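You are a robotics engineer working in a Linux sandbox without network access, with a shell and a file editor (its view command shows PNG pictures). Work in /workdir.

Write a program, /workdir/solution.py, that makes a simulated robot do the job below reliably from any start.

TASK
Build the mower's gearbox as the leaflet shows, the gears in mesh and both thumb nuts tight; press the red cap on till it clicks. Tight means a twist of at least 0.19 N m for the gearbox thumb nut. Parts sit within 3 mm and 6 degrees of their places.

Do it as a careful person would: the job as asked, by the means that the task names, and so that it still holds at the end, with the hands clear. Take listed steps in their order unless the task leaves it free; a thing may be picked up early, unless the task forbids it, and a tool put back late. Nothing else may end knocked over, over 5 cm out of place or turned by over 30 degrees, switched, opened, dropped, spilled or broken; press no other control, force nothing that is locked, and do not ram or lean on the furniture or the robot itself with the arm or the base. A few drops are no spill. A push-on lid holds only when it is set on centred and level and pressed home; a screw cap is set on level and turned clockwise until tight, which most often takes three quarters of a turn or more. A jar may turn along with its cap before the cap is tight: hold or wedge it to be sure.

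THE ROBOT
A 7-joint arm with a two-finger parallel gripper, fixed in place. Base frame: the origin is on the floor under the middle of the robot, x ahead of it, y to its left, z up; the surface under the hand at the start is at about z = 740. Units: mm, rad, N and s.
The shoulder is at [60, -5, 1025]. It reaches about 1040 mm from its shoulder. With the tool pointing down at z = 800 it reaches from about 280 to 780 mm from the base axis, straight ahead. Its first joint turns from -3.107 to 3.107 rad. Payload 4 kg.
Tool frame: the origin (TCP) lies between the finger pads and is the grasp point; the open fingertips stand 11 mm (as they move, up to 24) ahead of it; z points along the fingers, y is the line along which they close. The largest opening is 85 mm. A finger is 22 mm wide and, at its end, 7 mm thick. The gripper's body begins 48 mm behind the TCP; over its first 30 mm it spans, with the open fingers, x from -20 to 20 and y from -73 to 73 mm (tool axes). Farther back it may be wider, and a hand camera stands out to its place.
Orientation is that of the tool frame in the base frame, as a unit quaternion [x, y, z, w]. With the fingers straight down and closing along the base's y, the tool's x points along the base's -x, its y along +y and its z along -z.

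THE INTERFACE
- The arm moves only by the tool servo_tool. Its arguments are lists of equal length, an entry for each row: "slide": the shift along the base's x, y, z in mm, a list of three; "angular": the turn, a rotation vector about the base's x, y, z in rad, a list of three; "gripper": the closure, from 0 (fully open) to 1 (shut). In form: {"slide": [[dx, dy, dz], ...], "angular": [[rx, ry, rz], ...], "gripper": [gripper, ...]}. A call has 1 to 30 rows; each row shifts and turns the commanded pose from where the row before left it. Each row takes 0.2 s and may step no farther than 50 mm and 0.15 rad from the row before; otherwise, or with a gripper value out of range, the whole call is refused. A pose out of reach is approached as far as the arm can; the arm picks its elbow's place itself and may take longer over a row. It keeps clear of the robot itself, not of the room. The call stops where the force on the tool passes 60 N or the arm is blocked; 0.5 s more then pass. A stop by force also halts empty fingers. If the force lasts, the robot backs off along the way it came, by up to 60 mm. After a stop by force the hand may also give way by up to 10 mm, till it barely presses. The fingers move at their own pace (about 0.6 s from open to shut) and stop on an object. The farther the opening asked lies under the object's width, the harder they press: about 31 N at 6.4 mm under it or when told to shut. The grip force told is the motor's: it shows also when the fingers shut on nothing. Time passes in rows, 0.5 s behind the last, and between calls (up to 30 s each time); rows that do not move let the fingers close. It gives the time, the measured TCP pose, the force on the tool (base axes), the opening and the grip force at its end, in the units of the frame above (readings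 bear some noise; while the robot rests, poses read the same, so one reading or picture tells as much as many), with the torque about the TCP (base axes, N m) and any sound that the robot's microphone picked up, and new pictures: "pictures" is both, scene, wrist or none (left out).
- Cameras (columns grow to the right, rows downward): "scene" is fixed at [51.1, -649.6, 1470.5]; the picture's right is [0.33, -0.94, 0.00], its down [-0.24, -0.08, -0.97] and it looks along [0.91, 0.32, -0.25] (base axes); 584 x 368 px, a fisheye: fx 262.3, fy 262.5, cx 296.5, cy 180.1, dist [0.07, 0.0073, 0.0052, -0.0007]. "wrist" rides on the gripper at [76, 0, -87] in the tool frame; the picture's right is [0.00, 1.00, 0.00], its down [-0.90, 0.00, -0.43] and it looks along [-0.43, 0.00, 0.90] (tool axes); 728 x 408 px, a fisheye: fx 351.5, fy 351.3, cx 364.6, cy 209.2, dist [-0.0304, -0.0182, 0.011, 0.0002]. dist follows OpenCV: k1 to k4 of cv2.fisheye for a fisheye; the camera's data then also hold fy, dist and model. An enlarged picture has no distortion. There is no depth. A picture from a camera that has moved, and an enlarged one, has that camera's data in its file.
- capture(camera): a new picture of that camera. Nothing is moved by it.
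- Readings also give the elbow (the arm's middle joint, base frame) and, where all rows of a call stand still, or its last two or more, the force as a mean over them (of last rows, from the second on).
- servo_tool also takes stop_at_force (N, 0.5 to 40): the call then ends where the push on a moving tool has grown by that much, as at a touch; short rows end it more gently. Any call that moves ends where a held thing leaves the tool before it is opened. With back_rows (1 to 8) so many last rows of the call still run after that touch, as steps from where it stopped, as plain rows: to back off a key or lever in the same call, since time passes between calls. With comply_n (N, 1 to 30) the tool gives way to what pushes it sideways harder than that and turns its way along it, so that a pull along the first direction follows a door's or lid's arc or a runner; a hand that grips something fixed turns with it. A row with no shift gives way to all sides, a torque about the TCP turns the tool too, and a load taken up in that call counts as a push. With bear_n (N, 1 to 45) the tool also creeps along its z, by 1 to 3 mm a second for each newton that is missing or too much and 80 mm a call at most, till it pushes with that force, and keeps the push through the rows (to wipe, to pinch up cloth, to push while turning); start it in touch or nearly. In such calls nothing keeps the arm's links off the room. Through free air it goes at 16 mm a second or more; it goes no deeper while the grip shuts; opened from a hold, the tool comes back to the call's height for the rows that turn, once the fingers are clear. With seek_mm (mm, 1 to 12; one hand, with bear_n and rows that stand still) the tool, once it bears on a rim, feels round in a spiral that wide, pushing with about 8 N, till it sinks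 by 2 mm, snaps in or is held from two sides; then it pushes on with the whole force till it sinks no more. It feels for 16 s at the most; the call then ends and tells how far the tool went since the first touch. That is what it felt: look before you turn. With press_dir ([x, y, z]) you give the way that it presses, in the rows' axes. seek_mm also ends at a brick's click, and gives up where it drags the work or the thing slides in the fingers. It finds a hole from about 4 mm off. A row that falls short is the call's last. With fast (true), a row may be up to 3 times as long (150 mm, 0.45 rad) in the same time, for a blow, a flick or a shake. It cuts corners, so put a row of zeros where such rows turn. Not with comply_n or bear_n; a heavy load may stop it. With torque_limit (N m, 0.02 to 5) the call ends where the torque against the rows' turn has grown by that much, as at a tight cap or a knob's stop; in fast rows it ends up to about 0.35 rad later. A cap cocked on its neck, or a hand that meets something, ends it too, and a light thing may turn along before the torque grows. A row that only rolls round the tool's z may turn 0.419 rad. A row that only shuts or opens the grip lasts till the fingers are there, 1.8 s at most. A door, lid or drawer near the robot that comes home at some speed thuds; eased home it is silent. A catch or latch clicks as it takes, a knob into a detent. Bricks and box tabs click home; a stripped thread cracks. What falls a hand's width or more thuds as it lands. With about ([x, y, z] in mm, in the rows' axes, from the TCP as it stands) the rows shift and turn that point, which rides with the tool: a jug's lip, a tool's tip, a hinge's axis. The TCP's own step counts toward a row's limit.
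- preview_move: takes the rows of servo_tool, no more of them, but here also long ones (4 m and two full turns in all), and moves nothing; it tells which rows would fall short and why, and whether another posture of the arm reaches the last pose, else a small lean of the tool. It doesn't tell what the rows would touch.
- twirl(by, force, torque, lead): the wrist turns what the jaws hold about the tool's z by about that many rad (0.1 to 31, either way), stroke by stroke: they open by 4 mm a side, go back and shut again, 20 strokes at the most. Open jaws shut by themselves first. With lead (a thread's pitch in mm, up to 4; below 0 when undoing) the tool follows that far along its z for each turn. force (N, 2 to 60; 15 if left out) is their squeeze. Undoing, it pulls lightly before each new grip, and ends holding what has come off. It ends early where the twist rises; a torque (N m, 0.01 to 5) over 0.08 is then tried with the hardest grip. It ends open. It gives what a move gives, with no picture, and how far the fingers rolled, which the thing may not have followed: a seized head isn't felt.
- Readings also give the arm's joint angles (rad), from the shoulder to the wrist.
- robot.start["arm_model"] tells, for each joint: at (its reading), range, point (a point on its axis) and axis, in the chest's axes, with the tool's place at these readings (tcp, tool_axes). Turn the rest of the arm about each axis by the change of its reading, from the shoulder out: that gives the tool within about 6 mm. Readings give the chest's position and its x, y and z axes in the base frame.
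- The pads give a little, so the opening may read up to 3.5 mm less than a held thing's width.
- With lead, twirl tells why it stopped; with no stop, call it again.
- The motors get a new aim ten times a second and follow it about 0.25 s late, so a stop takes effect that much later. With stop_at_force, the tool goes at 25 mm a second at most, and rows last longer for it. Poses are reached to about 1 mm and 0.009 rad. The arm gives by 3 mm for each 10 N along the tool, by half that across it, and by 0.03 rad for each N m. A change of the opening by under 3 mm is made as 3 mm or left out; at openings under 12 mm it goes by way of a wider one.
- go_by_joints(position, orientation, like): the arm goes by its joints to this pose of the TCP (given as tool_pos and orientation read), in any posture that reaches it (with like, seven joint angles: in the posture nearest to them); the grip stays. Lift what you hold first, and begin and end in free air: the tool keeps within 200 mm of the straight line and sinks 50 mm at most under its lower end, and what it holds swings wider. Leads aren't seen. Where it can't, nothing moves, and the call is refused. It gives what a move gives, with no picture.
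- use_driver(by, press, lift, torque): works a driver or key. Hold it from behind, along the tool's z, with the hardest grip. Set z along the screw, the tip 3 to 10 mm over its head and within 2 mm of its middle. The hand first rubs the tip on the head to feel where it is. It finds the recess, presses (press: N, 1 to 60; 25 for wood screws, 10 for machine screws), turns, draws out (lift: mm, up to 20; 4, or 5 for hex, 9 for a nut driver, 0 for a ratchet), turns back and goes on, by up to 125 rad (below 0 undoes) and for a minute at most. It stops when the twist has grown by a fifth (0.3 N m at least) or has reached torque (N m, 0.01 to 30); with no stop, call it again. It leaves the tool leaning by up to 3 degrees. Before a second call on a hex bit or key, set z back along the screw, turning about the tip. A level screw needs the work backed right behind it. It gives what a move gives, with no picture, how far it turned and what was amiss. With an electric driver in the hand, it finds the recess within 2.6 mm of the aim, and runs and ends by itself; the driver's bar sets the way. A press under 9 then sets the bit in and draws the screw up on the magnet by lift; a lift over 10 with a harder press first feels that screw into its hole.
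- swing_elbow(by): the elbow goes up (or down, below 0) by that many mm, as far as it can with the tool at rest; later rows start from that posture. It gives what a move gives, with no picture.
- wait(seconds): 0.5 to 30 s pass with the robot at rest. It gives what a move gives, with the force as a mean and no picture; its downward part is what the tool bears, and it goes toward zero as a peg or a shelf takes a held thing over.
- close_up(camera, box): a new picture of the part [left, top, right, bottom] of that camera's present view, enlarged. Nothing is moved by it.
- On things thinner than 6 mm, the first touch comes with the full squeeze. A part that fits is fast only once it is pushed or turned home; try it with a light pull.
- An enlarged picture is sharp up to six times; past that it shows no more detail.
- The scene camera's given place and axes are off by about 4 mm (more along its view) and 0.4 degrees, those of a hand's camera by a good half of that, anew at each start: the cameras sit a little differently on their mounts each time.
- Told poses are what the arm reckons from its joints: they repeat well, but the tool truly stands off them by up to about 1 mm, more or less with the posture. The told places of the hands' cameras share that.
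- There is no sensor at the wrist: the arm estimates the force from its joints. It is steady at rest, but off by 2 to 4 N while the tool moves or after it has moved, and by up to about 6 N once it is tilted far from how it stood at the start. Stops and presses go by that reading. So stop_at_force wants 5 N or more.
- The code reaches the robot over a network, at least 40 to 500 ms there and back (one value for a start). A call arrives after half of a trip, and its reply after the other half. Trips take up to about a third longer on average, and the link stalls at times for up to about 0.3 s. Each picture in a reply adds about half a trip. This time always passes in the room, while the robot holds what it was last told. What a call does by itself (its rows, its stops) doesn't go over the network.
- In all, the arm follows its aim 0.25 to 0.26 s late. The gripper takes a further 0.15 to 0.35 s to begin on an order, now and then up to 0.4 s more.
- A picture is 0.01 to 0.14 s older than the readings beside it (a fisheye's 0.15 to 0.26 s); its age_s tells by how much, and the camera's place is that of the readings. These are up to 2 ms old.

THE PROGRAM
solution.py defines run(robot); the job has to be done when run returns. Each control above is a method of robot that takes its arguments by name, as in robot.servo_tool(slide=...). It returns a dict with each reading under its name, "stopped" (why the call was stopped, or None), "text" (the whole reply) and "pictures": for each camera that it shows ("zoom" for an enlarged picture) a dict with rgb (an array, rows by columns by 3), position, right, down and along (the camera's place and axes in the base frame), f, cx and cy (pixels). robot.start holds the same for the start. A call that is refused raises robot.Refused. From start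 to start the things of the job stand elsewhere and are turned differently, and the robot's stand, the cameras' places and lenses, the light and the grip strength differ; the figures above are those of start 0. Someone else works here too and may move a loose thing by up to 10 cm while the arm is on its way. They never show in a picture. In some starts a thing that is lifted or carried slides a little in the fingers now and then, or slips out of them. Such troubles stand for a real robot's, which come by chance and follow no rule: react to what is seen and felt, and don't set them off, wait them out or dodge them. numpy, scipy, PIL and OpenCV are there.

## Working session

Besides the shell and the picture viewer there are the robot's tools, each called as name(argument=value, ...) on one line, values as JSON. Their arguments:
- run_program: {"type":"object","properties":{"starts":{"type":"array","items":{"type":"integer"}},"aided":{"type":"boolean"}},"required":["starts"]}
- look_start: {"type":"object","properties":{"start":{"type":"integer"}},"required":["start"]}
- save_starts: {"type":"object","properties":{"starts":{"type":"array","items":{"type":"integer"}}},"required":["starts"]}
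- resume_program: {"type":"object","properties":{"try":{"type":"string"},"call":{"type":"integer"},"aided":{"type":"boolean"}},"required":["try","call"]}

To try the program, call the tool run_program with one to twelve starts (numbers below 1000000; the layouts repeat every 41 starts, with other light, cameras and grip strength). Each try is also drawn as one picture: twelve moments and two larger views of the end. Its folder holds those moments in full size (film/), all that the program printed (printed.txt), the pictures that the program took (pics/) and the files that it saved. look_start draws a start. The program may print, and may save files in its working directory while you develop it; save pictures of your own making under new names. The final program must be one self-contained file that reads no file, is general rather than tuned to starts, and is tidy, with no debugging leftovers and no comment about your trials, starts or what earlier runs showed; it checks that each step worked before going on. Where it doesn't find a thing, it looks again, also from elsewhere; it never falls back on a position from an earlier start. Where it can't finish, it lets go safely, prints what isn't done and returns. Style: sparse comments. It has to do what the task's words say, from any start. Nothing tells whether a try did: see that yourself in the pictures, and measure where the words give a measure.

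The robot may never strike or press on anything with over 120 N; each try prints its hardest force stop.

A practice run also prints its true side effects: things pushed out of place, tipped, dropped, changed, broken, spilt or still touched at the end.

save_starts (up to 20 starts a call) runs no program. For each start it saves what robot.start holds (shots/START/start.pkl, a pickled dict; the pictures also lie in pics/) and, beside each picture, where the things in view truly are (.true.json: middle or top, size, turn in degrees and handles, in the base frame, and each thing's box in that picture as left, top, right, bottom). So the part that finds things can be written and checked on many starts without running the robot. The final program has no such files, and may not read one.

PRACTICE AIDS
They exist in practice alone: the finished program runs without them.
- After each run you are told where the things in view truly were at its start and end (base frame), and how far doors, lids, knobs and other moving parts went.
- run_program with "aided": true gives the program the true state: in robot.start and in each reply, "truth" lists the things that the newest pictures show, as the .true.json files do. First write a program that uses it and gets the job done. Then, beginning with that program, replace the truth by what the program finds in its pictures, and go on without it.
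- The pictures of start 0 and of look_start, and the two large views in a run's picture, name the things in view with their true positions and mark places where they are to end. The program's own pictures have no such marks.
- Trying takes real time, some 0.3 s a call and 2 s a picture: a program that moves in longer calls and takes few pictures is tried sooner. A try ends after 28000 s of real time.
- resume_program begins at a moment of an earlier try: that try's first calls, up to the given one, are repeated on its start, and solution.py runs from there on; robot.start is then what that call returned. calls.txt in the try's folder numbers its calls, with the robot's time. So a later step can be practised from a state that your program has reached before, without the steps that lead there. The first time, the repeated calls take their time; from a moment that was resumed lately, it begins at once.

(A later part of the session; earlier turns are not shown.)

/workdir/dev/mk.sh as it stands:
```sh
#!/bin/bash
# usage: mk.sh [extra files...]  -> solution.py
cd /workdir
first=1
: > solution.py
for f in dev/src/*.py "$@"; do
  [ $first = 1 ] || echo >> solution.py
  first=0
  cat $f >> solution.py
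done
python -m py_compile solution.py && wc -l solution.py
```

```bash
cd /workdir && dev/mk.sh && cp solution.py dev/final_v3.py && sed -n 1,620p solution.py
```

```text
2486 solution.py
"""Builds the mower gearbox as its leaflet shows, guided by the hand camera."""
import re
from contextlib import suppress
from functools import cached_property, lru_cache, partial

import cv2
import numpy as np
from scipy.spatial.transform import Rotation

PI = np.pi
EX, EY, UP = np.eye(3)
BENCH_Z, PLATE_Z, FLOOR_Z, RIM_Z = 740.0, 748.0, 770.0, 826.0


class Failed(Exception):
    """A step did not work."""


# ---------------------------------------------------------------- geometry

def vec(*values):
    return np.array(values, float)


def unit(v):
    return v / (np.linalg.norm(v, axis=-1, keepdims=True) + 1e-12)


def wrap(angle, period=2 * PI):
    return (angle + period / 2) % period - period / 2


def turn(rotvec):
    return cv2.Rodrigues(np.asarray(rotvec, float))[0]


def rotvec_of(R):
    return Rotation.from_matrix(R).as_rotvec()


def heading(v):
    return np.arctan2(v[1], v[0])


def polar(radius, angle, z=0.0):
    return np.stack(np.broadcast_arrays(radius * np.cos(angle), radius * np.sin(angle), z), -1)


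def grid(*axes):
    return np.stack(np.meshgrid(*axes, indexing="ij"), -1).reshape(-1, len(axes)).astype(float)


def span(half, step):
    n = int(round(half / step))
    return np.arange(-n, n + 1) * step


class Pose:
    def __init__(self, p=(0, 0, 0), R=None):
        self.p = np.array(p, float)
        self.R = np.eye(3) if R is None else R

    @staticmethod
    def flat(x, y, z, yaw=0.0):
        return Pose((x, y, z), turn(UP * yaw))

    def __call__(self, points):
        return np.asarray(points, float) @ self.R.T + self.p

    def __matmul__(self, other):
        return Pose(self(other.p), self.R @ other.R)

    @property
    def inv(self):
        return Pose(-self.R.T @ self.p, self.R.T)

    @property
    def axis(self):
        return self.R[:, 2]

    @property
    def yaw(self):
        return heading(self.R[:, 0])

    def moved(self, shift):
        return Pose(self.p + shift, self.R)

    def turned(self, rotvec, about):
        R = turn(rotvec)
        return Pose(about + R @ (self.p - about), R @ self.R)


def raised(pose, z, spin=0.0):
    """The upright pose brought to a height and turned about its axis."""
    return pose.moved(UP * (z - pose.p[2])) @ Pose.flat(0, 0, 0, spin)


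def ring(centre, radius, step):
    angle = np.linspace(0, 2 * PI, int(np.clip(2 * PI * radius / step, 10, 96)), endpoint=False)
    return polar(radius, angle) + centre, polar(1.0, angle + PI / 2)


def polyline(corners, step):
    points, tangents = [], []
    for a, b in zip(corners[:-1], corners[1:]):
        n = max(1, int(np.linalg.norm(b - a) / step))
        points.append(a + (b - a) * ((np.arange(n) + 0.5) / n)[:, None])
        tangents.append(np.tile(unit(b - a), (n, 1)))
    return np.vstack(points), np.vstack(tangents)


def join(pieces):
    return tuple(np.concatenate(column) for column in zip(*pieces))


def rounded_box(x0, x1, y0, y1, radius, facets=6):
    middles = [(x1 - radius, y1 - radius), (x0 + radius, y1 - radius), (x0 + radius, y0 + radius), (x1 - radius, y0 + radius)]
    return np.vstack([polar(radius, (k + np.linspace(0, 1, facets + 1)) * PI / 2)[:, :2] + middle
                      for k, middle in enumerate(middles)])


def rectangle(x0, x1, y0, y1):
    return np.array([(x0, y0), (x1, y0), (x1, y1), (x0, y1)], float)


def circle(x, y, radius):
    return polar(radius, np.arange(24) * PI / 12)[:, :2] + (x, y)


def level(outline, z):
    return np.c_[outline, np.full(len(outline), z)]


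def loop(outline, z):
    return level(np.vstack([outline, outline[:1]]), z)


def prism(outline, z0, z1):
    return np.vstack([level(outline, z0), level(outline, z1)])


def fill(image, points, value):
    hull = cv2.convexHull(np.round(np.clip(points, -2e4, 2e4) * 8).astype(np.int32))
    cv2.fillConvexPoly(image, hull, value, shift=3)


def disc(radius):
    return cv2.getStructuringElement(cv2.MORPH_ELLIPSE, (2 * int(round(radius)) + 1,) * 2)


class HeightMap:
    def __init__(self, blocks, low, high, cell, ground):
        self.low, self.cell = np.array(low[:2], float), cell
        self.z = np.full(((np.array(high[:2]) - self.low) / cell + 1).astype(int)[::-1], ground, np.float32)
        for block in sorted(blocks, key=lambda b: b[:, 2].max()):
            fill(self.z, (block[:, :2] - self.low) / cell, float(block[:, 2].max()))

    def at(self, points, z=None):
        cells = np.round((points[..., :2] - self.low) / self.cell).astype(int)
        cells = np.clip(cells, 0, np.array(self.z.shape[::-1]) - 1)
        return (self.z if z is None else z)[cells[..., 1], cells[..., 0]]

    def clears(self, points, shifts):
        """Which shifts leave all the points above the heights."""
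        moved = points + shifts[:, None]
        return (moved[..., 2] > self.at(moved)).all(1)

    def grown(self, margin):
        return cv2.dilate(self.z, disc(margin / self.cell))


# ---------------------------------------------------------------- part models

COLOURS = ("brass", "orange", "red", "cream", "black", "steel", "green", "wood", "bench")


class Solid:
    clarity = 1.0  # how much of its outline shows in a good picture; polish and teeth lower it

    def marks(self, eye):
        return *self.edges(eye, self.size / 24), *self.skin(eye, self.size / 18)

    def hides(self, points, eye):
        """Which points the solid hides from the eye, all in its own axes."""
        way = unit(eye - points)
        middle = np.sum((self.centre - points) * way, 1)
        near = np.maximum(middle - self.size / 2, self.slack)
        far = np.minimum(middle + self.size / 2, np.linalg.norm(eye - points, axis=1))
        steps = near[:, None] + np.maximum(far - near, 0)[:, None] * np.linspace(0, 1, 48) ** 2
        return self.holds(points[:, None] + way[:, None] * steps[..., None]).any(1)


class Shape(Solid):
    """A turned part. The outline runs out along the bottom, up and back in along the top;
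    each corner is (radius, height, colour of the next face[, "hex"])."""
    slack = 0.25

    def __init__(self, outline, teeth=(), clarity=1.0):
        self.clarity = clarity
        self.rz = np.array([c[:2] for c in outline], float)
        self.colours = [c[2] for c in outline]
        self.hexagonal = [len(c) > 3 for c in outline]
        self.teeth = teeth
        self.height = self.rz[:, 1].max()
        self.radius = max([self.rz[:, 0].max()] + [t[2] for t in teeth])
        self.size = np.hypot(self.height, 2 * self.radius)
        self.centre = vec(0, 0, self.height / 2)
        self.run = np.roll(self.rz, -1, 0) - self.rz
        self.normal = unit(self.run[:, ::-1] * (1, -1))
        section = np.zeros((int(self.height * 10) + 3, int(self.radius * 10) + 3), np.uint8)
        cv2.fillPoly(section, [np.round((self.rz * 10 + (0, 1)) * 8).astype(np.int32)], 1, shift=3)
        for _, root, tip, z0, z1 in teeth:
            section[int(z0 * 10) + 5:int(z1 * 10) - 20, int(root * 10) - 3:int(tip * 10) - 20] = 1
        self.section = section.astype(bool)

    def holds(self, q):
        rows = np.clip(np.round(q[..., 2] * 10 + 1).astype(int), 0, self.section.shape[0] - 1)
        cols = np.minimum(np.round(np.hypot(q[..., 0], q[..., 1]) * 10).astype(int), self.section.shape[1] - 1)
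        return self.section[rows, cols]

    @cached_property
    def blocks(self):
        """Convex pieces that make up the envelope."""
        levels = np.unique(np.round(np.r_[self.hull[:, 1], np.arange(0, self.height, 14)]))
        pieces = []
        for z0, z1 in zip(levels[:-1], levels[1:]):
            radius = self.width_at(z0 + 0.45, z1 - 0.55) / 2
            if pieces and abs(pieces[-1][0] - radius) < 0.8 and z1 - pieces[-1][1] < 17:
                radius, z0 = max(radius, pieces[-1][0]), pieces.pop()[1]
            pieces.append((radius, z0, z1))
        return [prism(circle(0, 0, radius), z0, z1) for radius, z0, z1 in pieces]

    @cached_property
    def kernel(self):
        """Points a little way inside the envelope."""
        return np.vstack([polar(self.width_at(z, z) / 2 - 2.5, np.arange(6) * PI / 3, z)
                          for z in np.linspace(2.5, self.height - 2.5, int(self.height / 10) + 2)])

    def edges(self, eye, step):
        """Points and tangents of the round edges and silhouettes that show from the eye."""
        pieces = []
        for i, (r, z) in enumerate(self.rz):
            if r == 0:
                continue
            if not self.hexagonal[i]:
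                P, T = ring(UP * z, r, step)
                out = unit(self.normal[i] + self.normal[i - 1])
                pieces.append((P, T, np.cross(T, UP) * out[0] + UP * out[1]))
            (dr, dz), (nr, nz) = self.run[i], self.normal[i]
            if dz > 2 and not (self.hexagonal[i] and self.hexagonal[(i + 1) % len(self.rz)]):
                cosine = (r * nr - nz * (eye[2] - z)) / (nr * np.hypot(*eye[:2]) + 1e-9)
                for side in (-1, 1) if abs(cosine) < 0.95 else ():
                    a = heading(eye) + side * np.arccos(cosine)
                    P, T = polyline(np.array([polar(r, a, z), polar(r + dr, a, z + dz)]), step)
                    pieces.append((P, T, np.tile(polar(nr, a, nz), (len(P), 1))))
        P, T, out = join(pieces)
        show = ~self.hides(P + 0.2 * out, eye)
        return P[show], T[show]

    def skin(self, eye, step):
        """Surface points that show from the eye, with their colours."""
        pieces = []
        for (r, z), (dr, dz), (nr, nz), colour in zip(self.rz, self.run, self.normal, self.colours):
            length = np.hypot(dr, dz)
            if colour is None or length < 2:
                continue
            n = max(1, int(length / step))
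            for t in (np.arange(n) + 0.5) / n:
                P, T = ring(UP * (z + t * dz), r + t * dr, step)
                out = np.cross(T, UP) * nr + UP * nz
                facing = np.sum(out * unit(eye - P), 1) > 0.3
                pieces.append((P[facing] + 0.15 * out[facing], np.full(facing.sum(), COLOURS.index(colour))))
        P, colour = join(pieces)
        show = ~self.hides(P, eye)
        return P[show], colour[show]

    @lru_cache(maxsize=4096)
    def stock_marks(self, slope, nearness):
        eye, step = turn(EY * slope * 0.05)[:, 2] * 1.2 ** nearness + self.centre, max(self.size / 24, 2.0)
        return *self.edges(eye, step), *self.skin(eye, 1.3 * step)

    def marks(self, eye):
        """Sparse edges and skin, for scoring many poses."""
        way = eye - self.centre
        P, T, S, colour = self.stock_marks(round(np.arccos(unit(way)[2]) / 0.05), round(np.log(np.linalg.norm(way)) / np.log(1.2)))
        R = turn(UP * -heading(way))
        return P @ R, T @ R, S @ R, colour

    def tooth_edges(self, which):
        count, root, tip, _, z = self.teeth[which]
        flank = np.array([(root + 0.8, 1.9, z - 2.5), (tip - 3.2, 1.7, z - 2.5), (tip - 0.2, 0.6, z - 2.5)])
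        ridge = np.array([(root + 0.5, 0, z), (tip - 1.2, 0, z)])
        P, T = join([polyline(line, 1.0) for line in (flank, flank * (1, -1, 1), ridge)])
        spins = [turn(UP * 2 * PI * k / count) for k in range(count)]
        return join([(P @ R.T, T @ R.T) for R in spins])

    def hex_edges(self):
        rings = [(r, z) for (r, z), flag in zip(self.rz, self.hexagonal) if flag]
        r, z = max(rings, key=lambda c: (round(c[0], 1), c[1]))
        corners = polar(r / np.cos(PI / 6), np.arange(7) * PI / 3, z)
        return join([polyline(corners, 0.5)] + [polyline(np.array([c, c - 6 * UP]), 1.0) for c in corners[:6]])

    @cached_property
    def hull(self):
        """(radius, height) corners of the envelope, teeth included."""
        return np.vstack([self.rz] + [[(t[2], t[3]), (t[2], t[4])] for t in self.teeth])

    def width_at(self, z0, z1):
        rows = self.section[max(int(z0 * 10) + 1, 1):int(z1 * 10) + 2]
        radius = np.flatnonzero(rows.any(0)).max(initial=0) / 10
        return 2 * max([radius] + [t[2] for t in self.teeth if t[3] < z1 and t[4] > z0])

    def lowest(self, tilt):
        """Height of the lowest point over the origin, with the axis so far from upright."""
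        return np.min(self.hull[:, 1] * np.cos(tilt) - self.hull[:, 0] * np.sin(tilt))

    def resting(self, x, y, z, tilt=0.0, yaw=0.0):
        R = turn(UP * yaw) @ turn(EY * tilt)
        foot = R @ self.centre * (1, 1, 0)
        return Pose(vec(x, y, z - self.lowest(tilt)) - foot, R)


def sleeve(colour, height):
    return Shape([(7.53, 0, colour), (10.47, 0, colour), (10.95, 0.5, colour), (10.95, height - 0.5, colour),
                  (10.47, height, colour), (7.53, height, colour), (6.22, height - 1.3, None), (6.22, 1.3, colour)])


def pin(colour, radius, height, bevel, clarity):
    return Shape([(0, 0, colour), (radius - bevel, 0, colour), (radius, bevel, colour),
                  (radius, height - bevel, colour), (radius - bevel, height, colour), (0, height, None)], (), clarity)


SHAPES = {
    "bushing": Shape([(7.0, 0, "brass"), (9.0, 0, "brass"), (9.92, 1, "brass"), (9.92, 14, "brass"),
                      (13.94, 14, "brass"), (13.94, 21.5, "brass"), (13.5, 22, "brass"), (7.67, 22, "brass"),
                      (6.17, 20.5, None), (6.17, 0.8, "brass")]),
    "dowel pin": pin("black", 4, 28, 1.2, 1.0),
    "plain shaft": pin("steel", 6, 80, 1.8, 0.72),
    "output shaft": Shape([(0, 0, "steel"), (4.5, 0, "steel"), (5.95, 1.5, "steel"), (5.95, 22.3, "black"),
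                           (10.43, 22.3, "black"), (10.43, 48.5, "black"), (7, 48.5, "steel", "hex"),
                           (7, 66, "steel", "hex"), (5.95, 68.5, "steel", "hex"), (5.95, 68.6, "steel"),
                           (6, 78.1, "steel"), (4.24, 80, "steel"), (0, 80, None)]),
    "input shaft": Shape([(0, 0, "steel"), (4.5, 0, "steel"), (5.95, 1.5, "steel"), (5.95, 22, "steel"),
                          (14.05, 22, None), (14.05, 33.8, "steel"), (5.95, 33.8, "steel"), (5.95, 81.5, "steel"),
                          (4.75, 81.5, "steel", "hex"), (4.75, 96.6, "steel", "hex"), (3.53, 99, "steel", "hex"),
                          (3.53, 99.1, "steel"), (3.53, 107, "steel"), (2.5, 108, "steel"), (0, 108, None)],
                         teeth=[(12, 14.25, 20.7, 22, 33.8)], clarity=0.7),
    "short spacer": sleeve("cream", 9),
    "long spacer": sleeve("orange", 22),
    "double gear": Shape([(7.45, 0, "steel"), (38.1, 0, None), (38.1, 10, "steel"), (14.2, 10, None),
                          (14.2, 24, "steel"), (7.45, 24, "steel"), (6.2, 22.7, None), (6.2, 1.3, "steel")],
                         teeth=[(28, 38.25, 44.7, 0, 10), (12, 14.25, 20.7, 10, 24)], clarity=0.78),
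    "bronze gear": Shape([(7.3, 0, "brass", "hex"), (37.9, 0, None), (37.9, 10, "brass"), (14.95, 10, "brass"),
                          (14.95, 18.2, "brass"), (14.2, 19, "brass"), (7.3, 19, None, "hex")],
                         teeth=[(28, 38.25, 44.7, 0, 10)], clarity=0.85),
    "thumb nut": Shape([(5.35, 0, "brass"), (8.47, 0, "brass"), (8.96, 0.5, "brass"), (8.96, 20, "black"),
                        (12.7, 20, "black"), (12.7, 30.9, "black"), (11.65, 32, "black"), (0, 32, None),
                        (0, 18, None), (4.27, 18, None), (4.27, 1.1, "brass")], clarity=0.85),
    "pulley": Shape([(5, 0, "black", "hex"), (28, 0, None), (28, 1.55, "black"), (20, 7, "black"),
                     (28, 12.45, None), (27.95, 14, "black"), (12.2, 14, "steel"), (12.2, 17, "steel"),
                     (11.37, 17.8, "steel"), (5, 17.8, None, "hex")]),
    "red cap": Shape([(3.6, 0, "red"), (9.9, 0, "red"), (9.9, 9, "red"), (9.5, 9, "red"), (9.5, 12.5, "red"),
                      (0, 12.5, None), (0, 9, None), (3.6, 9, None)]),
}



class Fixture(Solid):
    """A larger thing: convex blocks, edge lines, round edges (x, y, z, radius) and coloured lines."""
    slack = 0.0
    teeth = ()

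    def __init__(self, blocks, lines, rounds=(), stripes=()):
        self.blocks, self.lines, self.rounds, self.stripes = blocks, lines, rounds, stripes
        low, high = np.vstack(blocks).min(0), np.vstack(blocks).max(0)
        self.centre, self.size = (low + high) / 2, np.linalg.norm(high - low)
        self.relief = HeightMap(blocks, low - 3, high + 3, 1.0, -1e3)
        self.core = cv2.erode(self.relief.z, np.ones((3, 3), np.uint8))
        self.bottom = low[2]

    def holds(self, q):
        return (q[..., 2] < self.relief.at(q, self.core) - 0.6) & (q[..., 2] > self.bottom)

    @lru_cache(maxsize=None)
    def all_edges(self, step):
        return join([polyline(line, step) for line in self.lines]
                    + [ring(vec(x, y, z), radius, step / 2) for x, y, z, radius in self.rounds])

    def edges(self, eye, step):
        P, T = self.all_edges(max(round(step), 1))
        show = ~self.hides(P, eye)
        return P[show], T[show]

    def skin(self, eye, step):
        pieces = [(polyline(line, step)[0], COLOURS.index(colour)) for colour, line in self.stripes]
        P, colour = join([(P, np.full(len(P), colour)) for P, colour in pieces])
        show = ~self.hides(P, eye)
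        return P[show], colour[show]


AXLES = (0.0, 60.0, 120.0, 180.0)
STUDS = (-47.0, 247.0)
DOWELS = ((40.0, -60.9), (195.0, 60.9))
STUD_Z = 840.0


def housing_model():
    outer, inner = rounded_box(-39, 239, -56.1, 56.1, 32), rounded_box(-33.9, 233.9, -50.95, 50.95, 27)
    plate = rounded_box(-72, 272, -74, 74, 6)
    walls = [prism(np.vstack([outer[[k - 1, k]], inner[[k - 1, k]]]), PLATE_Z, RIM_Z) for k in range(len(outer))]
    blocks = [prism(plate, BENCH_Z, PLATE_Z), prism(outer, PLATE_Z, FLOOR_Z)]
    blocks += [prism(rectangle(u - 1.5, u + 1.5, -59.3, -55), PLATE_Z, 820) for u in (80, 114, 148, 182)]
    blocks += [prism(circle(*at, 9.7), PLATE_Z, RIM_Z) for at in DOWELS]
    blocks += [prism(circle(u, 0, r), PLATE_Z, z) for u in STUDS for r, z in ((12, RIM_Z), (4, STUD_Z))]
    blocks += [prism(circle(u, v, 8), PLATE_Z, PLATE_Z + 7) for u in (-58, 258) for v in (-60, 60)]
    rounds = [(u, 0, FLOOR_Z, r) for u, r in zip(AXLES, (11.45, 7.4, 7.4, 11.45))]
    rounds += [(*at, RIM_Z, r) for at in DOWELS for r in (4.03, 9.7)] + [(u, 0, RIM_Z, 12) for u in STUDS]
    return Fixture(walls + blocks, [loop(outer, RIM_Z), loop(inner, RIM_Z), loop(plate, PLATE_Z - 0.5)], rounds,
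                   [("steel", loop((outer + inner) / 2, RIM_Z)), ("steel", loop(rectangle(-15, 215, -25, 25), FLOOR_Z))])


def cover_model():
    outline = np.array([(-60, 0), (-58.5, 6), (-30, 45.8), (-22.5, 52), (-13, 55.5), (195, 71), (200, 69.5), (230, 46),
                        (258.3, 6.3), (260, 0), (258.3, -6.3), (230, -46), (222.7, -51.7), (213, -55.5), (39.5, -71),
                        (-15, -55), (-22.7, -51.8), (-30, -45.8), (-58.5, -6)])
    handle = rectangle(84, 96, -35, 35)
    rounds = [(u, 0, 5, 6.45) for u in AXLES] + [(u, 0, 5, 4.56) for u in STUDS] + [(*at, 5, 4.2) for at in DOWELS]
    return Fixture([prism(outline, 0, 5), prism(handle, 5, 24)], [loop(outline, 5), loop(rectangle(85, 95, -34, 34), 24)], rounds,
                   [("green", loop((outline - (100, 0)) * (0.86, 0.7) + (100, 0), 5))])


RACK = ((0, 0), (42, 0))
RACK_TOP, RACK_DEPTH = 24.0, 16.0


def rack_model():
    outline = rectangle(-16, 188, -68, 24)
    rounds = [(x, 0, RACK_TOP, 6.3) for x in (0, 42, 98, 158)] + [(x, -48, RACK_TOP, 4.1) for x in (20, 70)]
    return Fixture([prism(outline, 0, RACK_TOP)], [loop(outline, RACK_TOP)], rounds,
                   [("wood", loop(rectangle(-8, 180, -60, 16), RACK_TOP))])


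LEAFLET = (210.0, 152.0, 262.0)


def leaflet_model():
    width, lean, height = LEAFLET

    def frame(margin):
        k = margin / np.hypot(lean, height)
        return np.array([(x * (width - margin), t * lean, t * height) for x, t in ((-1, 1), (-1, k), (1, k), (1, 1))])

    strips = [np.vstack([grid((-width, width), (y,), (0, y / lean * height)) for y in (y0, y0 + lean / 19)])
              for y0 in np.arange(19) * lean / 19]
    stand = prism(rectangle(-width - 10, width + 10, 45, 200), 0, 6)
    model = Fixture(strips + [stand], [frame(0)], (), [("steel", frame(5)), ("bench", frame(0)[1:3] - 6 * EY)])
    model.core = model.core - 25
    return model


MODELS = {**SHAPES, "housing": housing_model(), "cover": cover_model(), "rack": rack_model(), "leaflet": leaflet_model()}


FLAT = vec(8, 8, 0.02, 2e-4, 2e-4, 0.3)
LYING = vec(6, 6, 0.5, 0.03, 0.03, 0.3)
FREE = vec(6, 6, 4, 0.2, 0.2, 0.3)


class Thing:
    def __init__(self, kind, pose, trust=1.0):
        self.kind, self.model, self.pose, self.trust = kind, MODELS[kind], pose, trust
        self.inspected = False
        self.examined_as, self.misses = set(), []

    @property
    def centre(self):
        return self.pose(self.model.centre)

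    @property
    def tilt(self):
        return np.arccos(np.clip(self.pose.axis[2], -1, 1))

    @property
    def lies(self):
        return abs(self.pose.axis[2]) < 0.85

    @property
    def freedom(self):
        """How freely its pose may be fitted: a part that lies may rest on something."""
        return FLAT if abs(self.pose.axis[2]) > 0.99 else LYING

    @property
    def blocks(self):
        return [self.pose(block) for block in self.model.blocks]

    def hides(self, points, eye):
        way, gap = unit(eye - points), self.centre - points
        near = np.linalg.norm(np.cross(gap, way), axis=1) < self.model.size / 2
        if near.any():
            near[near] = self.model.hides(self.pose.inv(points[near]), self.pose.inv(eye))
        return near


# ---------------------------------------------------------------- the hand

DOWN = np.diag([1.0, -1.0, -1.0])
LENS = vec(76, 0, -87)
SIGHT = unit(vec(-0.43, 0, 0.903))
FREE_SIGHT = 0.25  # a line of sight that passes well clear of the fingers, in rad from the tool's z
FULL_OPENING = 85.0


def facing(yaw, pitch=0.0):
    """Fingers down with the camera on the yaw side; pitch lifts the camera's side."""
    return turn(UP * yaw) @ DOWN @ turn(EY * pitch)


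def fingertip(opening):
    """How far the fingertips stand ahead of the TCP."""
    return np.sqrt(57.5 ** 2 - (opening / 2 - 5.7) ** 2) - 33.0


def finger_plates(opening):
    """One half of the gripper as (half width in x, outline in y and z)."""
    y, z = opening / 2, fingertip(opening)
    swing = 0.7 - np.arcsin((y - 5.7) / 57.5)
    ky, kz, _ = vec(30.6, -83.5, 0) + turn(UP * swing) @ vec(31.5, -3.7, 0)
    return [(8.0, [(y + 7, z - 6.5), (y + 13, z - 8), (y + 14.5, z - 40), (y + 7, z - 40)]),
            (11.0, [(y, z), (y + 7, z), (y + 7, z - 38), (y, z - 38)]),
            (13.5, [(y + 2, z - 40), (y + 14, z - 39), (y + 29, z - 46), (y + 31.5, z - 51), (ky + 6, kz + 1),
                    (ky + 3, kz - 6), (25, -85)]),
            (19.5, [(y + 2, z - 41), (y + 12, z - 40), (y + 14, z - 46), (20, -80), (7, -80)]),
            (20.0, [(0, -49), (18, -49), (43, -75), (43, -92), (0, -92)])]


def box_skin(x0, x1, y0, y1, z0, z1, step):
    limits = np.array([(x0, x1), (y0, y1), (z0, z1)], float)
    P = grid(*[np.linspace(a, b, int((b - a) / step) + 2) for a, b in limits])
    return P[(P[:, :, None] == limits).any((1, 2))]


BODY = np.vstack([box_skin(-60, -33, -19, 19, -125, -75, 8), box_skin(57, 105, -19, 19, -120, -76, 8),
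                  box_skin(30, 89, -53, 53, -168, -135, 10), ring(UP * -87, 30, 7)[0]]
                 + [ring(UP * z, 43 if z > -200 else 52, 8)[0] for z in (-90, -110, -140, -180, *range(-210, -380, -30))])


@lru_cache(maxsize=None)
def hand_points(opening):
    half = []
    for width, outline in finger_plates(opening):
        corners = np.array([(0, y, z) for y, z in outline + outline[:1]], float)
        edge = np.vstack([corners, polyline(corners, 4.0)[0]])
        half += [edge + EX * x for x in np.linspace(-width, width, int(width / 3) + 2)]
    half = np.vstack(half)
    return np.vstack([half, half * (1, -1, 1), BODY])


@lru_cache(maxsize=None)
def hand_widths(opening):
    table = np.zeros((260, 170), np.float32)
    for width, outline in finger_plates(opening):
        cv2.fillPoly(table, [np.round((np.array(outline) + (0, 100)) * 2).astype(np.int32)], width + 1)
    return cv2.dilate(table, np.ones((5, 5), np.uint8), anchor=(4, 2))


def hand_hides(points, opening):
    """Which points, given in the tool's axes, the gripper hides from its camera."""
    ray = points - LENS
    run = np.maximum(-ray[:, :1], 1e-3)
    xs = np.linspace(-20, 20, 21)
    share = (LENS[0] - xs) / run
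    rows = np.clip((LENS[2] + ray[:, 2:] * share + 100) * 2, 0, 259).astype(int)
    cols = np.minimum(np.abs(ray[:, 1:2]) * share * 2, 169).astype(int)
    return ((hand_widths(round(opening))[rows, cols] > np.abs(xs)) & (share < 1)).any(1)


# ---------------------------------------------------------------- pictures

TONES = np.log(np.arange(256, dtype=np.float32) + 14)


def sample(image, uv):
    uv = uv.astype(np.float32)
    return cv2.remap(image, uv[..., 0], uv[..., 1], cv2.INTER_LINEAR, borderMode=cv2.BORDER_REPLICATE)


def ramp(x, low, high):
    return np.clip((x - low) / (high - low), 0, 1)


class Camera:
    """What is learnt of the hand camera: how it sits on its mount, its colour cast and how blue it sees the bench."""

    def __init__(self):
        self.mount(np.zeros(6))
        self.cast = np.zeros(2, np.float32)
        self.bench = 0.4

    def mount(self, error):
        self.error, self.correction = error, Pose(error[:3], turn(error[3:]))


class View:
    def __init__(self, picture, camera, tool, opening):
        self.rgb = np.ascontiguousarray(picture["rgb"], np.uint8)
        self.camera, self.tool, self.opening = camera, tool, opening
        u, _, vt = np.linalg.svd(np.array([picture[k] for k in ("right", "down", "along")], float).T)
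        self.told = Pose(picture["position"], u @ vt)
        self.f = picture["f"]
        self.middle = vec(picture["cx"], picture["cy"])
        self.rows, self.cols = self.rgb.shape[:2]
        self.fields = {}

    @property
    def pose(self):
        return self.told @ self.camera.correction

    @property
    def eye(self):
        return self.pose.p
```

```bash
cd /workdir && sed -n 620,1160p solution.py
```

```text
        return self.pose.p

    def project(self, points):
        pose = self.pose
        q = (points - pose.p) @ pose.R
        return q[..., :2] / np.maximum(q[..., 2:], 1.0) * self.f + self.middle

    def on_plane(self, uv, z):
        pose = self.pose
        q = (np.asarray(uv, float) - self.middle) / self.f
        rays = np.concatenate([q, np.ones_like(q[..., :1])], -1) @ pose.R.T
        return pose.p + rays * ((z - pose.p[2]) / np.minimum(rays[..., 2:], -1e-3))

    def scale(self, point):
        """Pixels to a millimetre at this point."""
        return self.f / max((point - self.eye) @ self.pose.axis, 1.0)

    def inside(self, uv, margin=2):
        return ((uv >= margin) & (uv < (self.cols - 1 - margin, self.rows - 1 - margin))).all(-1)

    def pixels(self, uv, stride=1):
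        """Indices into the picture, or into one of so many times coarser pixels."""
        cols, rows = self.cols // stride, self.rows // stride
        u, v = np.moveaxis(((uv + 0.5) / stride).astype(np.int32), -1, 0)
        return np.clip(v, 0, rows - 1) * cols + np.clip(u, 0, cols - 1)

    def trace(self, P, T):
        """Picture positions and unit normals of edge points."""
        uv = self.project(P)
        along = unit(self.project(P + 0.05 * T) - uv)
        return uv, along[..., ::-1] * (1, -1)

    @property
    def tone(self):
        return cv2.LUT(self.rgb, TONES)

    @property
    def halved(self):
        smooth = cv2.GaussianBlur(self.rgb.astype(np.float32), (0, 0), 0.8)
        return cv2.resize(smooth, (self.cols // 2, self.rows // 2), interpolation=cv2.INTER_AREA).reshape(-1, 3)

    def hues(self):
        """Blueness, greenness and log brightness of each pixel of the halved picture."""
        r, g, b = np.log(self.halved + 6).T
        return b - r - self.camera.cast[0], g - (r + b) / 2 - self.camera.cast[1], (r + g + b) / 3

    @cached_property
    def likeness(self):
        """How much each pixel of the halved picture looks like each of the colours."""
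        blue, green, light = self.hues()

        def band(x, low, high, soft):
            return ramp(x, low - soft, low) * ramp(-x, -high - soft, -high)

        bench = band(blue / self.camera.bench, 0.62, 2, 0.2) * band(green, -0.1, 0.14, 0.08)
        light = light - (np.median(light[bench > 0.9]) if np.mean(bench > 0.9) > 0.03 else np.percentile(light, 60))
        grey = band(blue / self.camera.bench, -0.6, 0.5, 0.35) * band(green, -0.12, 0.12, 0.1)
        glare = 0.8 * (self.halved[:, 0] > 238)
        maps = {"brass": np.maximum(band(blue, -3, -0.7, 0.35) * band(green + 0.25 * blue, -0.13, 0.3, 0.1), glare),
                "orange": band(blue, -3, -0.7, 0.35) * band(green + 0.1 * blue, -0.36, -0.04, 0.1),
                "red": band(blue, -3, -0.6, 0.35) * band(green, -3, -0.38, 0.15),
                "cream": band(blue, -0.45, 0.05, 0.12) * (0.3 + 0.7 * band(light, 0.2, 3, 0.4)),
                "black": np.maximum(band(blue, -0.3, 0.45, 0.2) * band(light, -5, -0.55, 0.35), 0.6 * grey),
                "steel": grey, "bench": bench,
                "green": band(green, 0.22, 2, 0.1) * band(blue, -0.3, 1, 0.2),
                "wood": band(blue, -1.1, -0.45, 0.15) * band(green, 0, 0.22, 0.08)}
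        return np.stack([(255 * maps[colour]).astype(np.uint8) for colour in COLOURS], 1)

    def shows(self, points, others=()):
        """Which points are in the picture, and hidden neither by the gripper nor by the other things."""
        show = self.inside(self.project(points)) & ~hand_hides(self.tool.inv(points), self.opening)
        for thing in others:
            if show.any():
                show[show] = ~thing.hides(points[show], self.eye)
        return show

    def silhouette(self, blocks, grow=0):
        mask = np.zeros((self.rows, self.cols), np.uint8)
        for block in blocks:
            depth = (block - self.eye)[:, None] @ self.told.axis - 20
            ahead, behind = block[depth[:, 0] > 0], block[depth[:, 0] <= 0]
            if len(ahead):
                share = depth[depth > 0, None] / (depth[depth > 0, None] - depth[depth <= 0])
                cut = ahead[:, None] + share[..., None] * (behind - ahead[:, None])
                fill(mask, self.project(np.vstack([ahead, *cut])), 1)
        return cv2.dilate(mask, disc(grow)) > 0

    @cached_property
    def foreground(self):
        """Pixels that show neither the bench nor the gripper."""
        light = self.tone.mean(2)
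        contrast = np.abs(cv2.GaussianBlur(light, (0, 0), 1.0) - cv2.GaussianBlur(light, (0, 0), 5.0))
        bench = cv2.resize(self.likeness[:, COLOURS.index("bench")].reshape(self.rows // 2, -1), light.shape[::-1])
        other = (bench < 100) | (contrast > 0.14)
        plates = [self.tool([(x, side * y, z) for x in (-width, width) for y, z in outline])
                  for width, outline in finger_plates(self.opening) for side in (-1, 1)]
        return other & ~self.silhouette(plates, 0.022 * self.f)

    def field(self, pixels, blur):
        """Edge direction at these pixels as a doubled-angle vector, of unit length where the edge is clear."""
        blur = 2 ** (round(2 * np.log2(max(blur, 1))) / 2)
        if blur not in self.fields:
            smooth = cv2.GaussianBlur(self.tone, (0, 0), blur)
            gx, gy = (cv2.Sobel(smooth, cv2.CV_32F, *d, scale=blur / 8) for d in ((1, 0), (0, 1)))
            xx, yy, xy = (gx * gx).sum(2), (gy * gy).sum(2), (gx * gy).sum(2)
            doubled = np.dstack([xx - yy, 2 * xy]) / (xx + yy + 0.05 ** 2)[..., None]
            self.fields[blur] = np.round(127 * doubled).astype(np.int8).reshape(-1, 2)
        return self.fields[blur].take(pixels, 0) * np.float32(1 / 127)

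    def agreement(self, P, T, blur):
        """How well the picture's edges run along these edge points, from -1 to 1 for each."""
        uv, n = self.trace(P, T)
        doubled = self.field(self.pixels(uv), blur)
        value = doubled[..., 0] * (n[..., 0] ** 2 - n[..., 1] ** 2) + doubled[..., 1] * 2 * n[..., 0] * n[..., 1]
        return value * self.inside(uv)

    def snap(self, uv, normal, reach):
        """Distance along each normal to the edge next to it, and that edge's weight."""
        stride = max(1.0, reach / 8)
        steps = span(reach + 2 * stride, stride / 2)
        along = normal[:, ::-1] * (1, -1)
        line, tone = uv[:, None] + normal[:, None] * steps[:, None], self.tone
        profile = sum(sample(tone, line + along[:, None] * side * stride) for side in (-2, -1, 0, 1, 2)) / 5
        profile = cv2.GaussianBlur(profile, (9, 1), 1.5)
        slope = np.linalg.norm(profile[:, 2:] - profile[:, :-2], axis=2)
        before, here, after = slope[:, :-2], slope[:, 1:-1], slope[:, 2:]
        strength = here / (here + 0.06)
        merit = strength * ((here >= before) & (here > after)) * np.exp(-0.5 * (steps[2:-2] / (0.7 * reach)) ** 2)
        best = np.arange(len(uv)), merit.argmax(1)
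        fine = 0.5 * (before - after)[best] / np.minimum((before - 2 * here + after)[best], -1e-6)
        weight = strength[best] * (merit[best] > 0) * (here[best] > 0.015) * self.inside(uv, reach)
        return steps[2:-2][best[1]] + np.clip(fine, -1, 1) * stride / 2, weight


def fit(views, edges, place, start, spread, reaches):
    """Fits parameters so that a model's edges lie on the pictures' edges.

    place(x) gives the model's pose, edges(view, pose) its visible points and tangents;
    spread is the parameters' prior deviation, reaches the search widths in pixels."""
    start, spread = np.array(start, float), np.array(spread, float)
    x = start.copy()
    support = 0.0
    for reach in reaches:
        pose, matches = place(x), []
        for view in views:
            P, T = edges(view, pose)
            if len(P):
                uv, normal = view.trace(pose(P), T @ pose.R.T)
                offset, weight = view.snap(uv, normal, reach)
                matches.append((view, P, normal, np.sum(uv * normal, 1) + offset, weight))
        if not matches:
            break
        weight = np.concatenate([m[4] for m in matches])

        def misfit(values):
            at = place(values)
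            return np.concatenate([np.sum(v.project(at(P)) * n, 1) - aim for v, P, n, aim, _ in matches])

        error = misfit(x)
        J = np.stack([misfit(x + d) - error for d in np.diag(spread * 1e-3)], 1) * 1e3
        step, width = np.zeros(len(x)), max(0.3 * reach, 0.8)
        for _ in range(5):
            w = weight / (1 + ((error + J @ step) / width) ** 2) ** 2 / (3 * width) ** 2
            step = -np.linalg.solve(J.T @ (J * w[:, None]) + np.eye(len(x)), J.T @ (w * error) + (x - start) / spread)
        x += step * spread
        support = np.mean((np.abs(error + J @ step) < 1.5 * width) * np.minimum(2 * weight, 1))
    place(x)
    return x, support


def match(views, model, pose, shifts, coarse, others=()):
    """Scores from 0 to 1 for the model at the pose moved by each shift, and the share of it that is in sight."""
    sums, counts, whole = np.zeros((2, len(shifts))), np.zeros((2, 1)), 0
    moves = (shifts - shifts.mean(0)).astype(np.float32)
    pose = pose.moved(shifts.mean(0))
    for view in views:
        if not view.inside(view.project(pose(model.centre)), -model.size / 3 * view.scale(pose.p + model.centre)):
            continue
        camera = view.pose
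        P, T, S, colour = model.marks(pose.inv(camera.p))
        whole = max(whole, len(P))
        points = pose(np.vstack([P, S]))
        show = view.shows(points, others)
        q = ((points[show] - camera.p) @ camera.R).astype(np.float32) + (moves @ camera.R.astype(np.float32))[:, None]
        uv = q[..., :2] * (np.float32(view.f) / np.maximum(q[..., 2:], 1)) + view.middle.astype(np.float32)
        inside, n = view.inside(uv), show[:len(P)].sum()
        _, normal = view.trace(points[show][:n], T[show[:len(P)]] @ pose.R.T)
        doubled = np.c_[normal[:, 0] ** 2 - normal[:, 1] ** 2, 2 * normal[:, 0] * normal[:, 1]].astype(np.float32)
        field = view.field(view.pixels(uv[:, :n]), 0.5 * coarse * view.scale(pose(model.centre)))
        sums[0] += np.einsum("ijk,jk,ij->i", field, doubled, inside[:, :n])
        sums[1] += np.sum(view.likeness[view.pixels(uv[:, n:], 2), colour[show[len(P):]]] * inside[:, n:], 1) / 255
        counts += [[n], [show.sum() - n]]
    edges, colours = sums / (counts + [[0.1 * whole + 1], [1]])
    return np.maximum(edges, 0) * (0.3 + 0.7 * colours) / model.clarity, counts[0, 0] / max(whole, 1)


def visible_edges(model, others=(), step=None):
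    def edges(view, pose):
        P, T = model.edges(pose.inv(view.eye), step or max(model.size / 90, 0.8))
        show = view.shows(pose(P), others)
        return P[show], T[show]
    return edges


def refine(views, model, pose, spread, reach, others=()):
    """The pose fitted to the pictures from up to reach mm away; spread is in mm and rad, in the base's axes."""
    centre = pose(model.centre)
    pixels = reach * max(view.scale(centre) for view in views)
    reaches = np.geomspace(max(pixels, 3.0), 2.0, 4 + (pixels > 12) + (pixels > 24))

    def place(x):
        return pose.turned(x[3:], centre).moved(x[:3])

    return place(fit(views, visible_edges(model, others), place, np.zeros(6), spread, reaches)[0])


def score(views, model, pose, others=()):
    distance = min((np.linalg.norm(view.eye - pose(model.centre)) for view in views), default=0)
    value, in_sight = match(views, model, pose, np.zeros((1, 3)), max(0.8, distance / 280), others)
    return value[0], in_sight


def search(views, model, poses, shifts, coarse, others=(), spread=FLAT, tries=3, ground=None):
    """The best (score, pose) among the poses, each moved by each shift and the likeliest ones refined."""
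    rough = []
    for pose in poses:
        free = shifts[ground.clears(pose(model.kernel), shifts)] if ground else shifts
        if len(free):
            values, _ = match(views, model, pose, free, coarse, others)
            rough.append((values.max(), pose.moved(free[values.argmax()])))
    rough.sort(key=lambda r: -r[0])
    fine = [refine(views, model, pose, spread, 1.5 * coarse, others) for value, pose in rough[:tries] if value > 0.08]
    return max([(score(views, model, pose, others)[0], pose) for pose in fine], key=lambda r: r[0], default=(0.0, poses[0]))


def phase(views, thing, lines, count, others=()):
    """The turn about a part's axis at which its teeth or flats fit the pictures best, and how clearly they do."""
    angles = np.arange(48) * 2 * PI / count / 48
    values = np.zeros(len(angles))
    for view in views:
        blur = 0.3 * view.scale(thing.centre)
        for k, angle in enumerate(angles):
            pose = thing.pose @ Pose.flat(0, 0, 0, angle)
            P, T = pose(lines[0]), lines[1] @ pose.R.T
            show = view.shows(P, others) & ~thing.hides(P + 0.6 * unit(view.eye - P), view.eye)
            values[k] += view.agreement(P[show], T[show], blur).sum() / (show.sum() + 10) / len(views)
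    values = sum(np.roll(values, k) * w for k, w in zip(range(-2, 3), (1, 2, 3, 2, 1))) / 9
    return angles[values.argmax()], values.max() - np.median(values)


def patch(half, step):
    return grid(span(half, step), span(half, step), (0,))


def spun(model, x, y, z, yaws):
    """A fixture's poses with its middle over (x, y)."""
    return [Pose.flat(x, y, z, yaw).moved(-turn(UP * yaw) @ model.centre * (1, 1, 0)) for yaw in yaws]


# ---------------------------------------------------------------- the arm

UPPER_ARM, FOREARM, WRIST_BACK = 420.8, 314.3, 310.0
FAST, SLOW = 45.0, 12.0


class Arm:
    def __init__(self, robot):
        self.robot = robot
        self.reading = robot.start
        self.shoulder = (np.array(robot.start["chest position"]) + robot.start["arm_model"]["point"][0]) * (1, 1, 0)
        self.shoulder[2] = robot.start["chest position"][2]
        self.lens = robot.start["pictures"]["wrist"]
        self.lens_at = self.pose.inv(self.lens["position"])
        self.camera = Camera()
        self.closure = 0.0
        self.at_rest = True
        self.clicked = False

    @property
    def pose(self):
        return Pose(self.reading["tool_pos"], Rotation.from_quat(self.reading["orientation"]).as_matrix())

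    @property
    def opening(self):
        return float(np.clip(self.reading["grip_width"], 0, FULL_OPENING))

    @property
    def force(self):
        return np.array(self.reading["wrist_force"])

    def azimuth(self, point):
        return heading(point - self.shoulder)

    def wrist(self, pose):
        return pose.p - WRIST_BACK * pose.axis - self.shoulder

    def joints(self, pose):
        """The elbow-up posture for a pose."""
        w = self.wrist(pose)
        d = np.clip(np.linalg.norm(w), 120, UPPER_ARM + FOREARM - 0.1)
        lift = np.arctan2(np.hypot(*w[:2]), w[2]) - np.arccos((UPPER_ARM ** 2 + d ** 2 - FOREARM ** 2) / (2 * UPPER_ARM * d))
        elbow = np.arccos((d ** 2 - UPPER_ARM ** 2 - FOREARM ** 2) / (2 * UPPER_ARM * FOREARM))
        M = (turn(UP * heading(w)) @ turn(EY * (lift + elbow))).T @ pose.R
        return vec(heading(w), lift, 0, elbow, -heading(M[:, 2]), np.arccos(np.clip(M[2, 2], -1, 1)),
                   np.arctan2(M[2, 1], M[2, 0]))

    def ease(self, pose):
        """From 1 well inside the joints' ranges down to 0 at their ends, and below that beyond them."""
        q = self.joints(pose)
        return min(1.0, (729 - np.linalg.norm(self.wrist(pose))) / 40, (q[1] - 0.03) / 0.15, (2.47 - q[3]) / 0.2,
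                   (1.5 - abs(q[4])) / 0.6, (q[5] - 0.2) / 0.3, (1.98 - q[5]) / 0.15, (2.7 - abs(q[6])) / 0.3)

    def within_reach(self, pose):
        """The pose, shifted towards or away from the robot as far as the arm needs."""
        outward = unit(self.wrist(pose) * (1, 1, 0))
        for _ in range(90):
            q = self.joints(pose)
            if np.linalg.norm(self.wrist(pose)) > 728 or q[5] > 1.98:
                pose = pose.moved(-4 * outward)
            elif q[1] < 0.06 or q[3] > 2.47:
                pose = pose.moved(4 * outward)
            else:
                break
        return pose

    def swing(self, start, end):
        """Poses from start to end round the robot, rolling the way that the last joint allows."""
        def split(pose):
            w = self.wrist(pose)
            R = turn(UP * -heading(w)) @ pose.R
            tilt = unit(np.cross(-UP, R[:, 2])) * np.arccos(np.clip(-R[2, 2], -1, 1))
            roll, last = heading((turn(-tilt) @ R)[:, 0]), self.joints(pose)[6]
            return vec(np.hypot(*w[:2]), heading(w), w[2], last + wrap(roll - last), *tilt)

        a, b = split(start), split(end)
        change = np.abs(b - a)
        length = np.linalg.norm(change[:3] * (1, max(a[0], b[0]), 1)) + WRIST_BACK * np.linalg.norm(change[4:])
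        poses = []
        for s in np.linspace(a, b, int(max(length / 40, (change[1] + change[3]) / 0.13)) + 2)[1:]:
            R = turn(UP * s[1]) @ turn(s[4:]) @ facing(s[3])
            poses.append(Pose(self.shoulder + polar(*s[:3]) + WRIST_BACK * R[:, 2], R))
        return poses

    def call(self, control, **arguments):
        self.reading = getattr(self.robot, control)(**arguments)
        self.at_rest = control == "wait"
        self.clicked |= any(sound in str(self.reading.get("heard")) for sound in ("click", "snap"))
        if control == "twirl":
            self.closure = 1 - self.opening / FULL_OPENING
        return self.reading["stopped"]

    def rows(self, rows, **options):
        """Runs (shift, turn) rows; gives the reason if they were stopped."""
        for first in range(0, len(rows), 30):
            part = rows[first:first + 30]
            stopped = self.call("servo_tool", slide=[np.asarray(r[0], float).tolist() for r in part],
                                angular=[np.asarray(r[1], float).tolist() for r in part],
                                gripper=[self.closure] * len(part), **options)
            if stopped:
                return stopped
        return None

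    @staticmethod
    def stretch(shift=(0, 0, 0), spin=(0, 0, 0), step=SLOW, swivel=0.14):
        shift, spin = np.array(shift, float), np.array(spin, float)
        n = int(max(np.linalg.norm(shift) / step, np.linalg.norm(spin) / swivel)) + 1
        return [(shift / n, spin / n)] * n

    def follow(self, legs, rest=0, **options):
        """Goes through (pose, step length) legs."""
        rows, last = [], self.pose
        for pose, step in legs:
            rows += self.stretch(pose.p - last.p, rotvec_of(pose.R @ last.R.T), step)
            last = pose
        stopped = self.rows(rows + self.stretch() * rest, **options)
        self.at_rest = rest > 0 and not stopped
        return stopped

    def go(self, pose, step=SLOW, **options):
        return self.follow([(pose, step)], **options)

    def shift(self, shift, step=SLOW, **options):
        return self.rows(self.stretch(shift, step=step), **options)

    def bear_down(self, force, **options):
        return self.rows(self.stretch() * 8, bear_n=force, press_dir=[0, 0, -1], **options)

    def set_opening(self, opening):
        closure = float(np.clip(1 - opening / FULL_OPENING, 0, 1))
        if closure != self.closure:
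            self.closure = closure
            self.at_rest = not self.rows(self.stretch() * 3)

    def is_at(self, pose, tolerance):
        return (np.linalg.norm(self.pose.p - pose.p) < tolerance
                and np.linalg.norm(rotvec_of(self.pose.R @ pose.R.T)) < 0.06)

    def viewpoint(self, target, distance, yaw, pitch):
        R = facing(yaw, pitch)
        return Pose(target - R @ (LENS + turn(EY * -FREE_SIGHT)[:, 2] * distance), R)

    def look(self, target, radius):
        """An enlarged picture of what lies within the radius of the target."""
        if not self.at_rest:
            self.call("wait", seconds=0.5)
        tool = self.pose
        x, y, z = (tool.inv(target) - LENS) @ np.array([EY, np.cross(SIGHT, EY), SIGHT]).T
        angle = np.arctan2(np.hypot(x, y), z)
        bent = angle * np.polyval([*self.lens["dist"][::-1], 1], angle ** 2)
        middle = unit(vec(x, y)) * bent * self.lens["f"] + (self.lens["cx"], self.lens["cy"])
        size = vec(*self.lens["rgb"].shape[1::-1])
        half = np.clip(np.arctan2(radius, np.linalg.norm((x, y, z))) * self.lens["f"], 50, size / 2)
        middle = np.clip(middle, half, size - half)
        box = np.round([*(middle - half), *(middle + half)]).astype(int).tolist()
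        picture = self.robot.close_up(camera="wrist", box=box)["pictures"]["zoom"]
        return View({**picture, "position": tool(self.lens_at)}, self.camera, tool, self.opening)


SIDES = vec(0, 0.8, -0.8, 1.6, -1.6, 2.3, -2.3)
SAFE_Z = 1060.0


class Clearance:
    """Tells how far points stay from the things round a place."""
    MARGINS = (1.0, 2.0, 4.0, 7.0, 11.0)

    def __init__(self, blocks, centre, half=330):
        self.map = HeightMap(blocks, centre - half, centre + half, 1.0, BENCH_Z)
        self.levels = [np.round(10 * self.map.grown(margin) + 9).astype(np.int16) for margin in self.MARGINS]

    def __call__(self, points):
        kept = 0.0
        for margin, heights in zip(self.MARGINS, self.levels):
            if (self.map.at(points, heights) > 10 * points[:, 2]).any():
                break
            kept = margin
        return kept

    def blocks_sight(self, eye, target):
        """1 if the target is hidden from the eye, 0.5 if the line of sight grazes something, else 0."""
        ray = target + np.linspace(0.04, 1, 50)[:, None] * (eye - target)
        grazes = (self.map.at(ray, self.levels[-1]) > 10 * ray[:, 2]) & (ray[:, 2] > target[2] + 25)
        return max((self.map.at(ray) > ray[:, 2]).any(), 0.5 * grazes.any())


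class Pilot:
    """Moves the hand over the things on the bench."""

    def __init__(self, arm, obstacles):
        self.arm, self.obstacles = arm, obstacles

    def rise(self, pose, height):
        heights = np.linspace(pose.p[2], height, int(max(height - pose.p[2], 0) / 30) + 2)[1:]
        return [self.arm.within_reach(pose.moved(UP * max(z - pose.p[2], 0))) for z in heights]

    def untwist(self):
        """Brings the arm back to its elbow-up posture; tells whether the hand had to leave its place for that."""
        arm = self.arm
        if abs(arm.reading["joint angles"][2]) > 0.25:
            arm.call("swing_elbow", by=150)
        if np.abs(arm.joints(arm.pose) - arm.reading["joint angles"]).max() < 0.9:
            return False
        arm.follow([(pose, FAST) for pose in self.rise(arm.pose, SAFE_Z)])
        roll = arm.joints(arm.pose)[6]
        pose = arm.within_reach(arm.pose @ Pose.flat(0, 0, 0, np.clip(roll, -2.4, 2.4) - roll))
        with suppress(arm.robot.Refused):
            arm.call("go_by_joints", position=pose.p.tolist(), orientation=Rotation.from_matrix(pose.R).as_quat().tolist(),
                     like=arm.joints(pose).tolist())
        return True

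    def route(self, target, opening, load):
        """The lowest clear way to the target: the poses up and across, and those down."""
        arm, start = self.arm, self.arm.pose
        room = HeightMap(self.obstacles(), arm.shoulder - 1400, arm.shoulder + 1400, 4.0, BENCH_Z)
        tops = room.grown(20) + 18
        openings = np.linspace(arm.opening, opening, int(abs(opening - arm.opening) / 30) + 2)
        points = np.vstack([hand_points(round(width))[::3] for width in openings] + [load])

        def plumb(pose):
            return any(np.linalg.norm((pose.p - end.p)[:2]) < 3 and np.allclose(pose.R, end.R, atol=0.02) for end in (start, target))

        def intrusion(pose):
            P = pose(points)
            return max(0.0, np.max(room.at(P, tops) - P[:, 2]))

        routes = []
        for height in np.arange(min(start.p[2], target.p[2]), max(1130, start.p[2] + 1), 35):
            up, down = self.rise(start, height), self.rise(target, height)
            across = arm.swing(up[-1], down[-1])
            checked = [pose for pose in up + across + down if not plumb(pose)] + down[-1:] * int(np.ptp(openings) > 2)
            routes.append((sum(map(intrusion, checked)), up + across, down[::-1] + [target]))
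            if routes[-1][0] == 0:
                break
        return min(routes, key=lambda route: route[0])[1:]

    def travel(self, target, opening=None, load=np.zeros((0, 3))):
        """Goes up, across and down to the target, and sets the opening before it goes down.
        load holds points of what is carried, in the tool's axes."""
        arm = self.arm
        self.untwist()
        for _ in range(3):
            across, down = self.route(target, arm.opening if opening is None else opening, load)
            stopped = arm.follow([(pose, FAST) for pose in across])
            if not stopped and not self.untwist() and arm.is_at(across[-1], 15):
                if opening is not None:
                    arm.set_opening(opening)
                stopped = arm.follow([(pose, SLOW if pose.p[2] < target.p[2] + 35 else 2 * SLOW) for pose in down], rest=2)
                if not stopped and arm.is_at(target, 8):
                    return
            if stopped:
                break
        raise Failed(f"the hand did not get through ({stopped or 'out of reach'})")

    def view_from(self, target, distance, radius, yaws=None, slant=0.0, lowest=0.0, without=None):
        """Looks at the target from about that far, slanted so much from straight above."""
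        arm = self.arm
        clearance = Clearance(self.obstacles(), target)
        screen = Clearance(self.obstacles(without), target) if without else None
        if yaws is None:
            yaws = arm.azimuth(target) + SIDES
        options = []
        for k, yaw in enumerate(yaws):
            for extra in (0, 0.15, -0.15, 0.3, -0.3, 0.45, 0.6, 0.8):
                for farther in (1, 1.25, 1.6, 2.2, 3):
                    pose = arm.viewpoint(target, distance * farther, yaw, FREE_SIGHT - slant + extra)
                    if arm.ease(pose) > 0.15 and pose.p[2] > lowest:
                        hidden = 1.5 * screen.blocks_sight(pose(LENS), target) if screen else 0
                        options.append((abs(extra) + 0.02 * k + farther + hidden, pose))
        for _, pose in sorted(options, key=lambda option: option[0]):
            if clearance(pose(hand_points(FULL_OPENING)) - 20 * UP) > 10:
                self.travel(pose, FULL_OPENING)
                return arm.look(target, radius)
        raise Failed("no place to look from")


# ---------------------------------------------------------------- what is on the bench

BENCH = (-550, 750, -274, 420)
STOCK = {"bushing": 2, "dowel pin": 2, "plain shaft": 2, "output shaft": 1, "input shaft": 1, "short spacer": 2,
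         "long spacer": 2, "double gear": 2, "bronze gear": 1, "thumb nut": 2, "pulley": 1, "red cap": 1}
USUAL = {kind: (0,) for kind in STOCK if kind != "plain shaft"} | {"thumb nut": (79,), "input shaft": (0, 103)}
```

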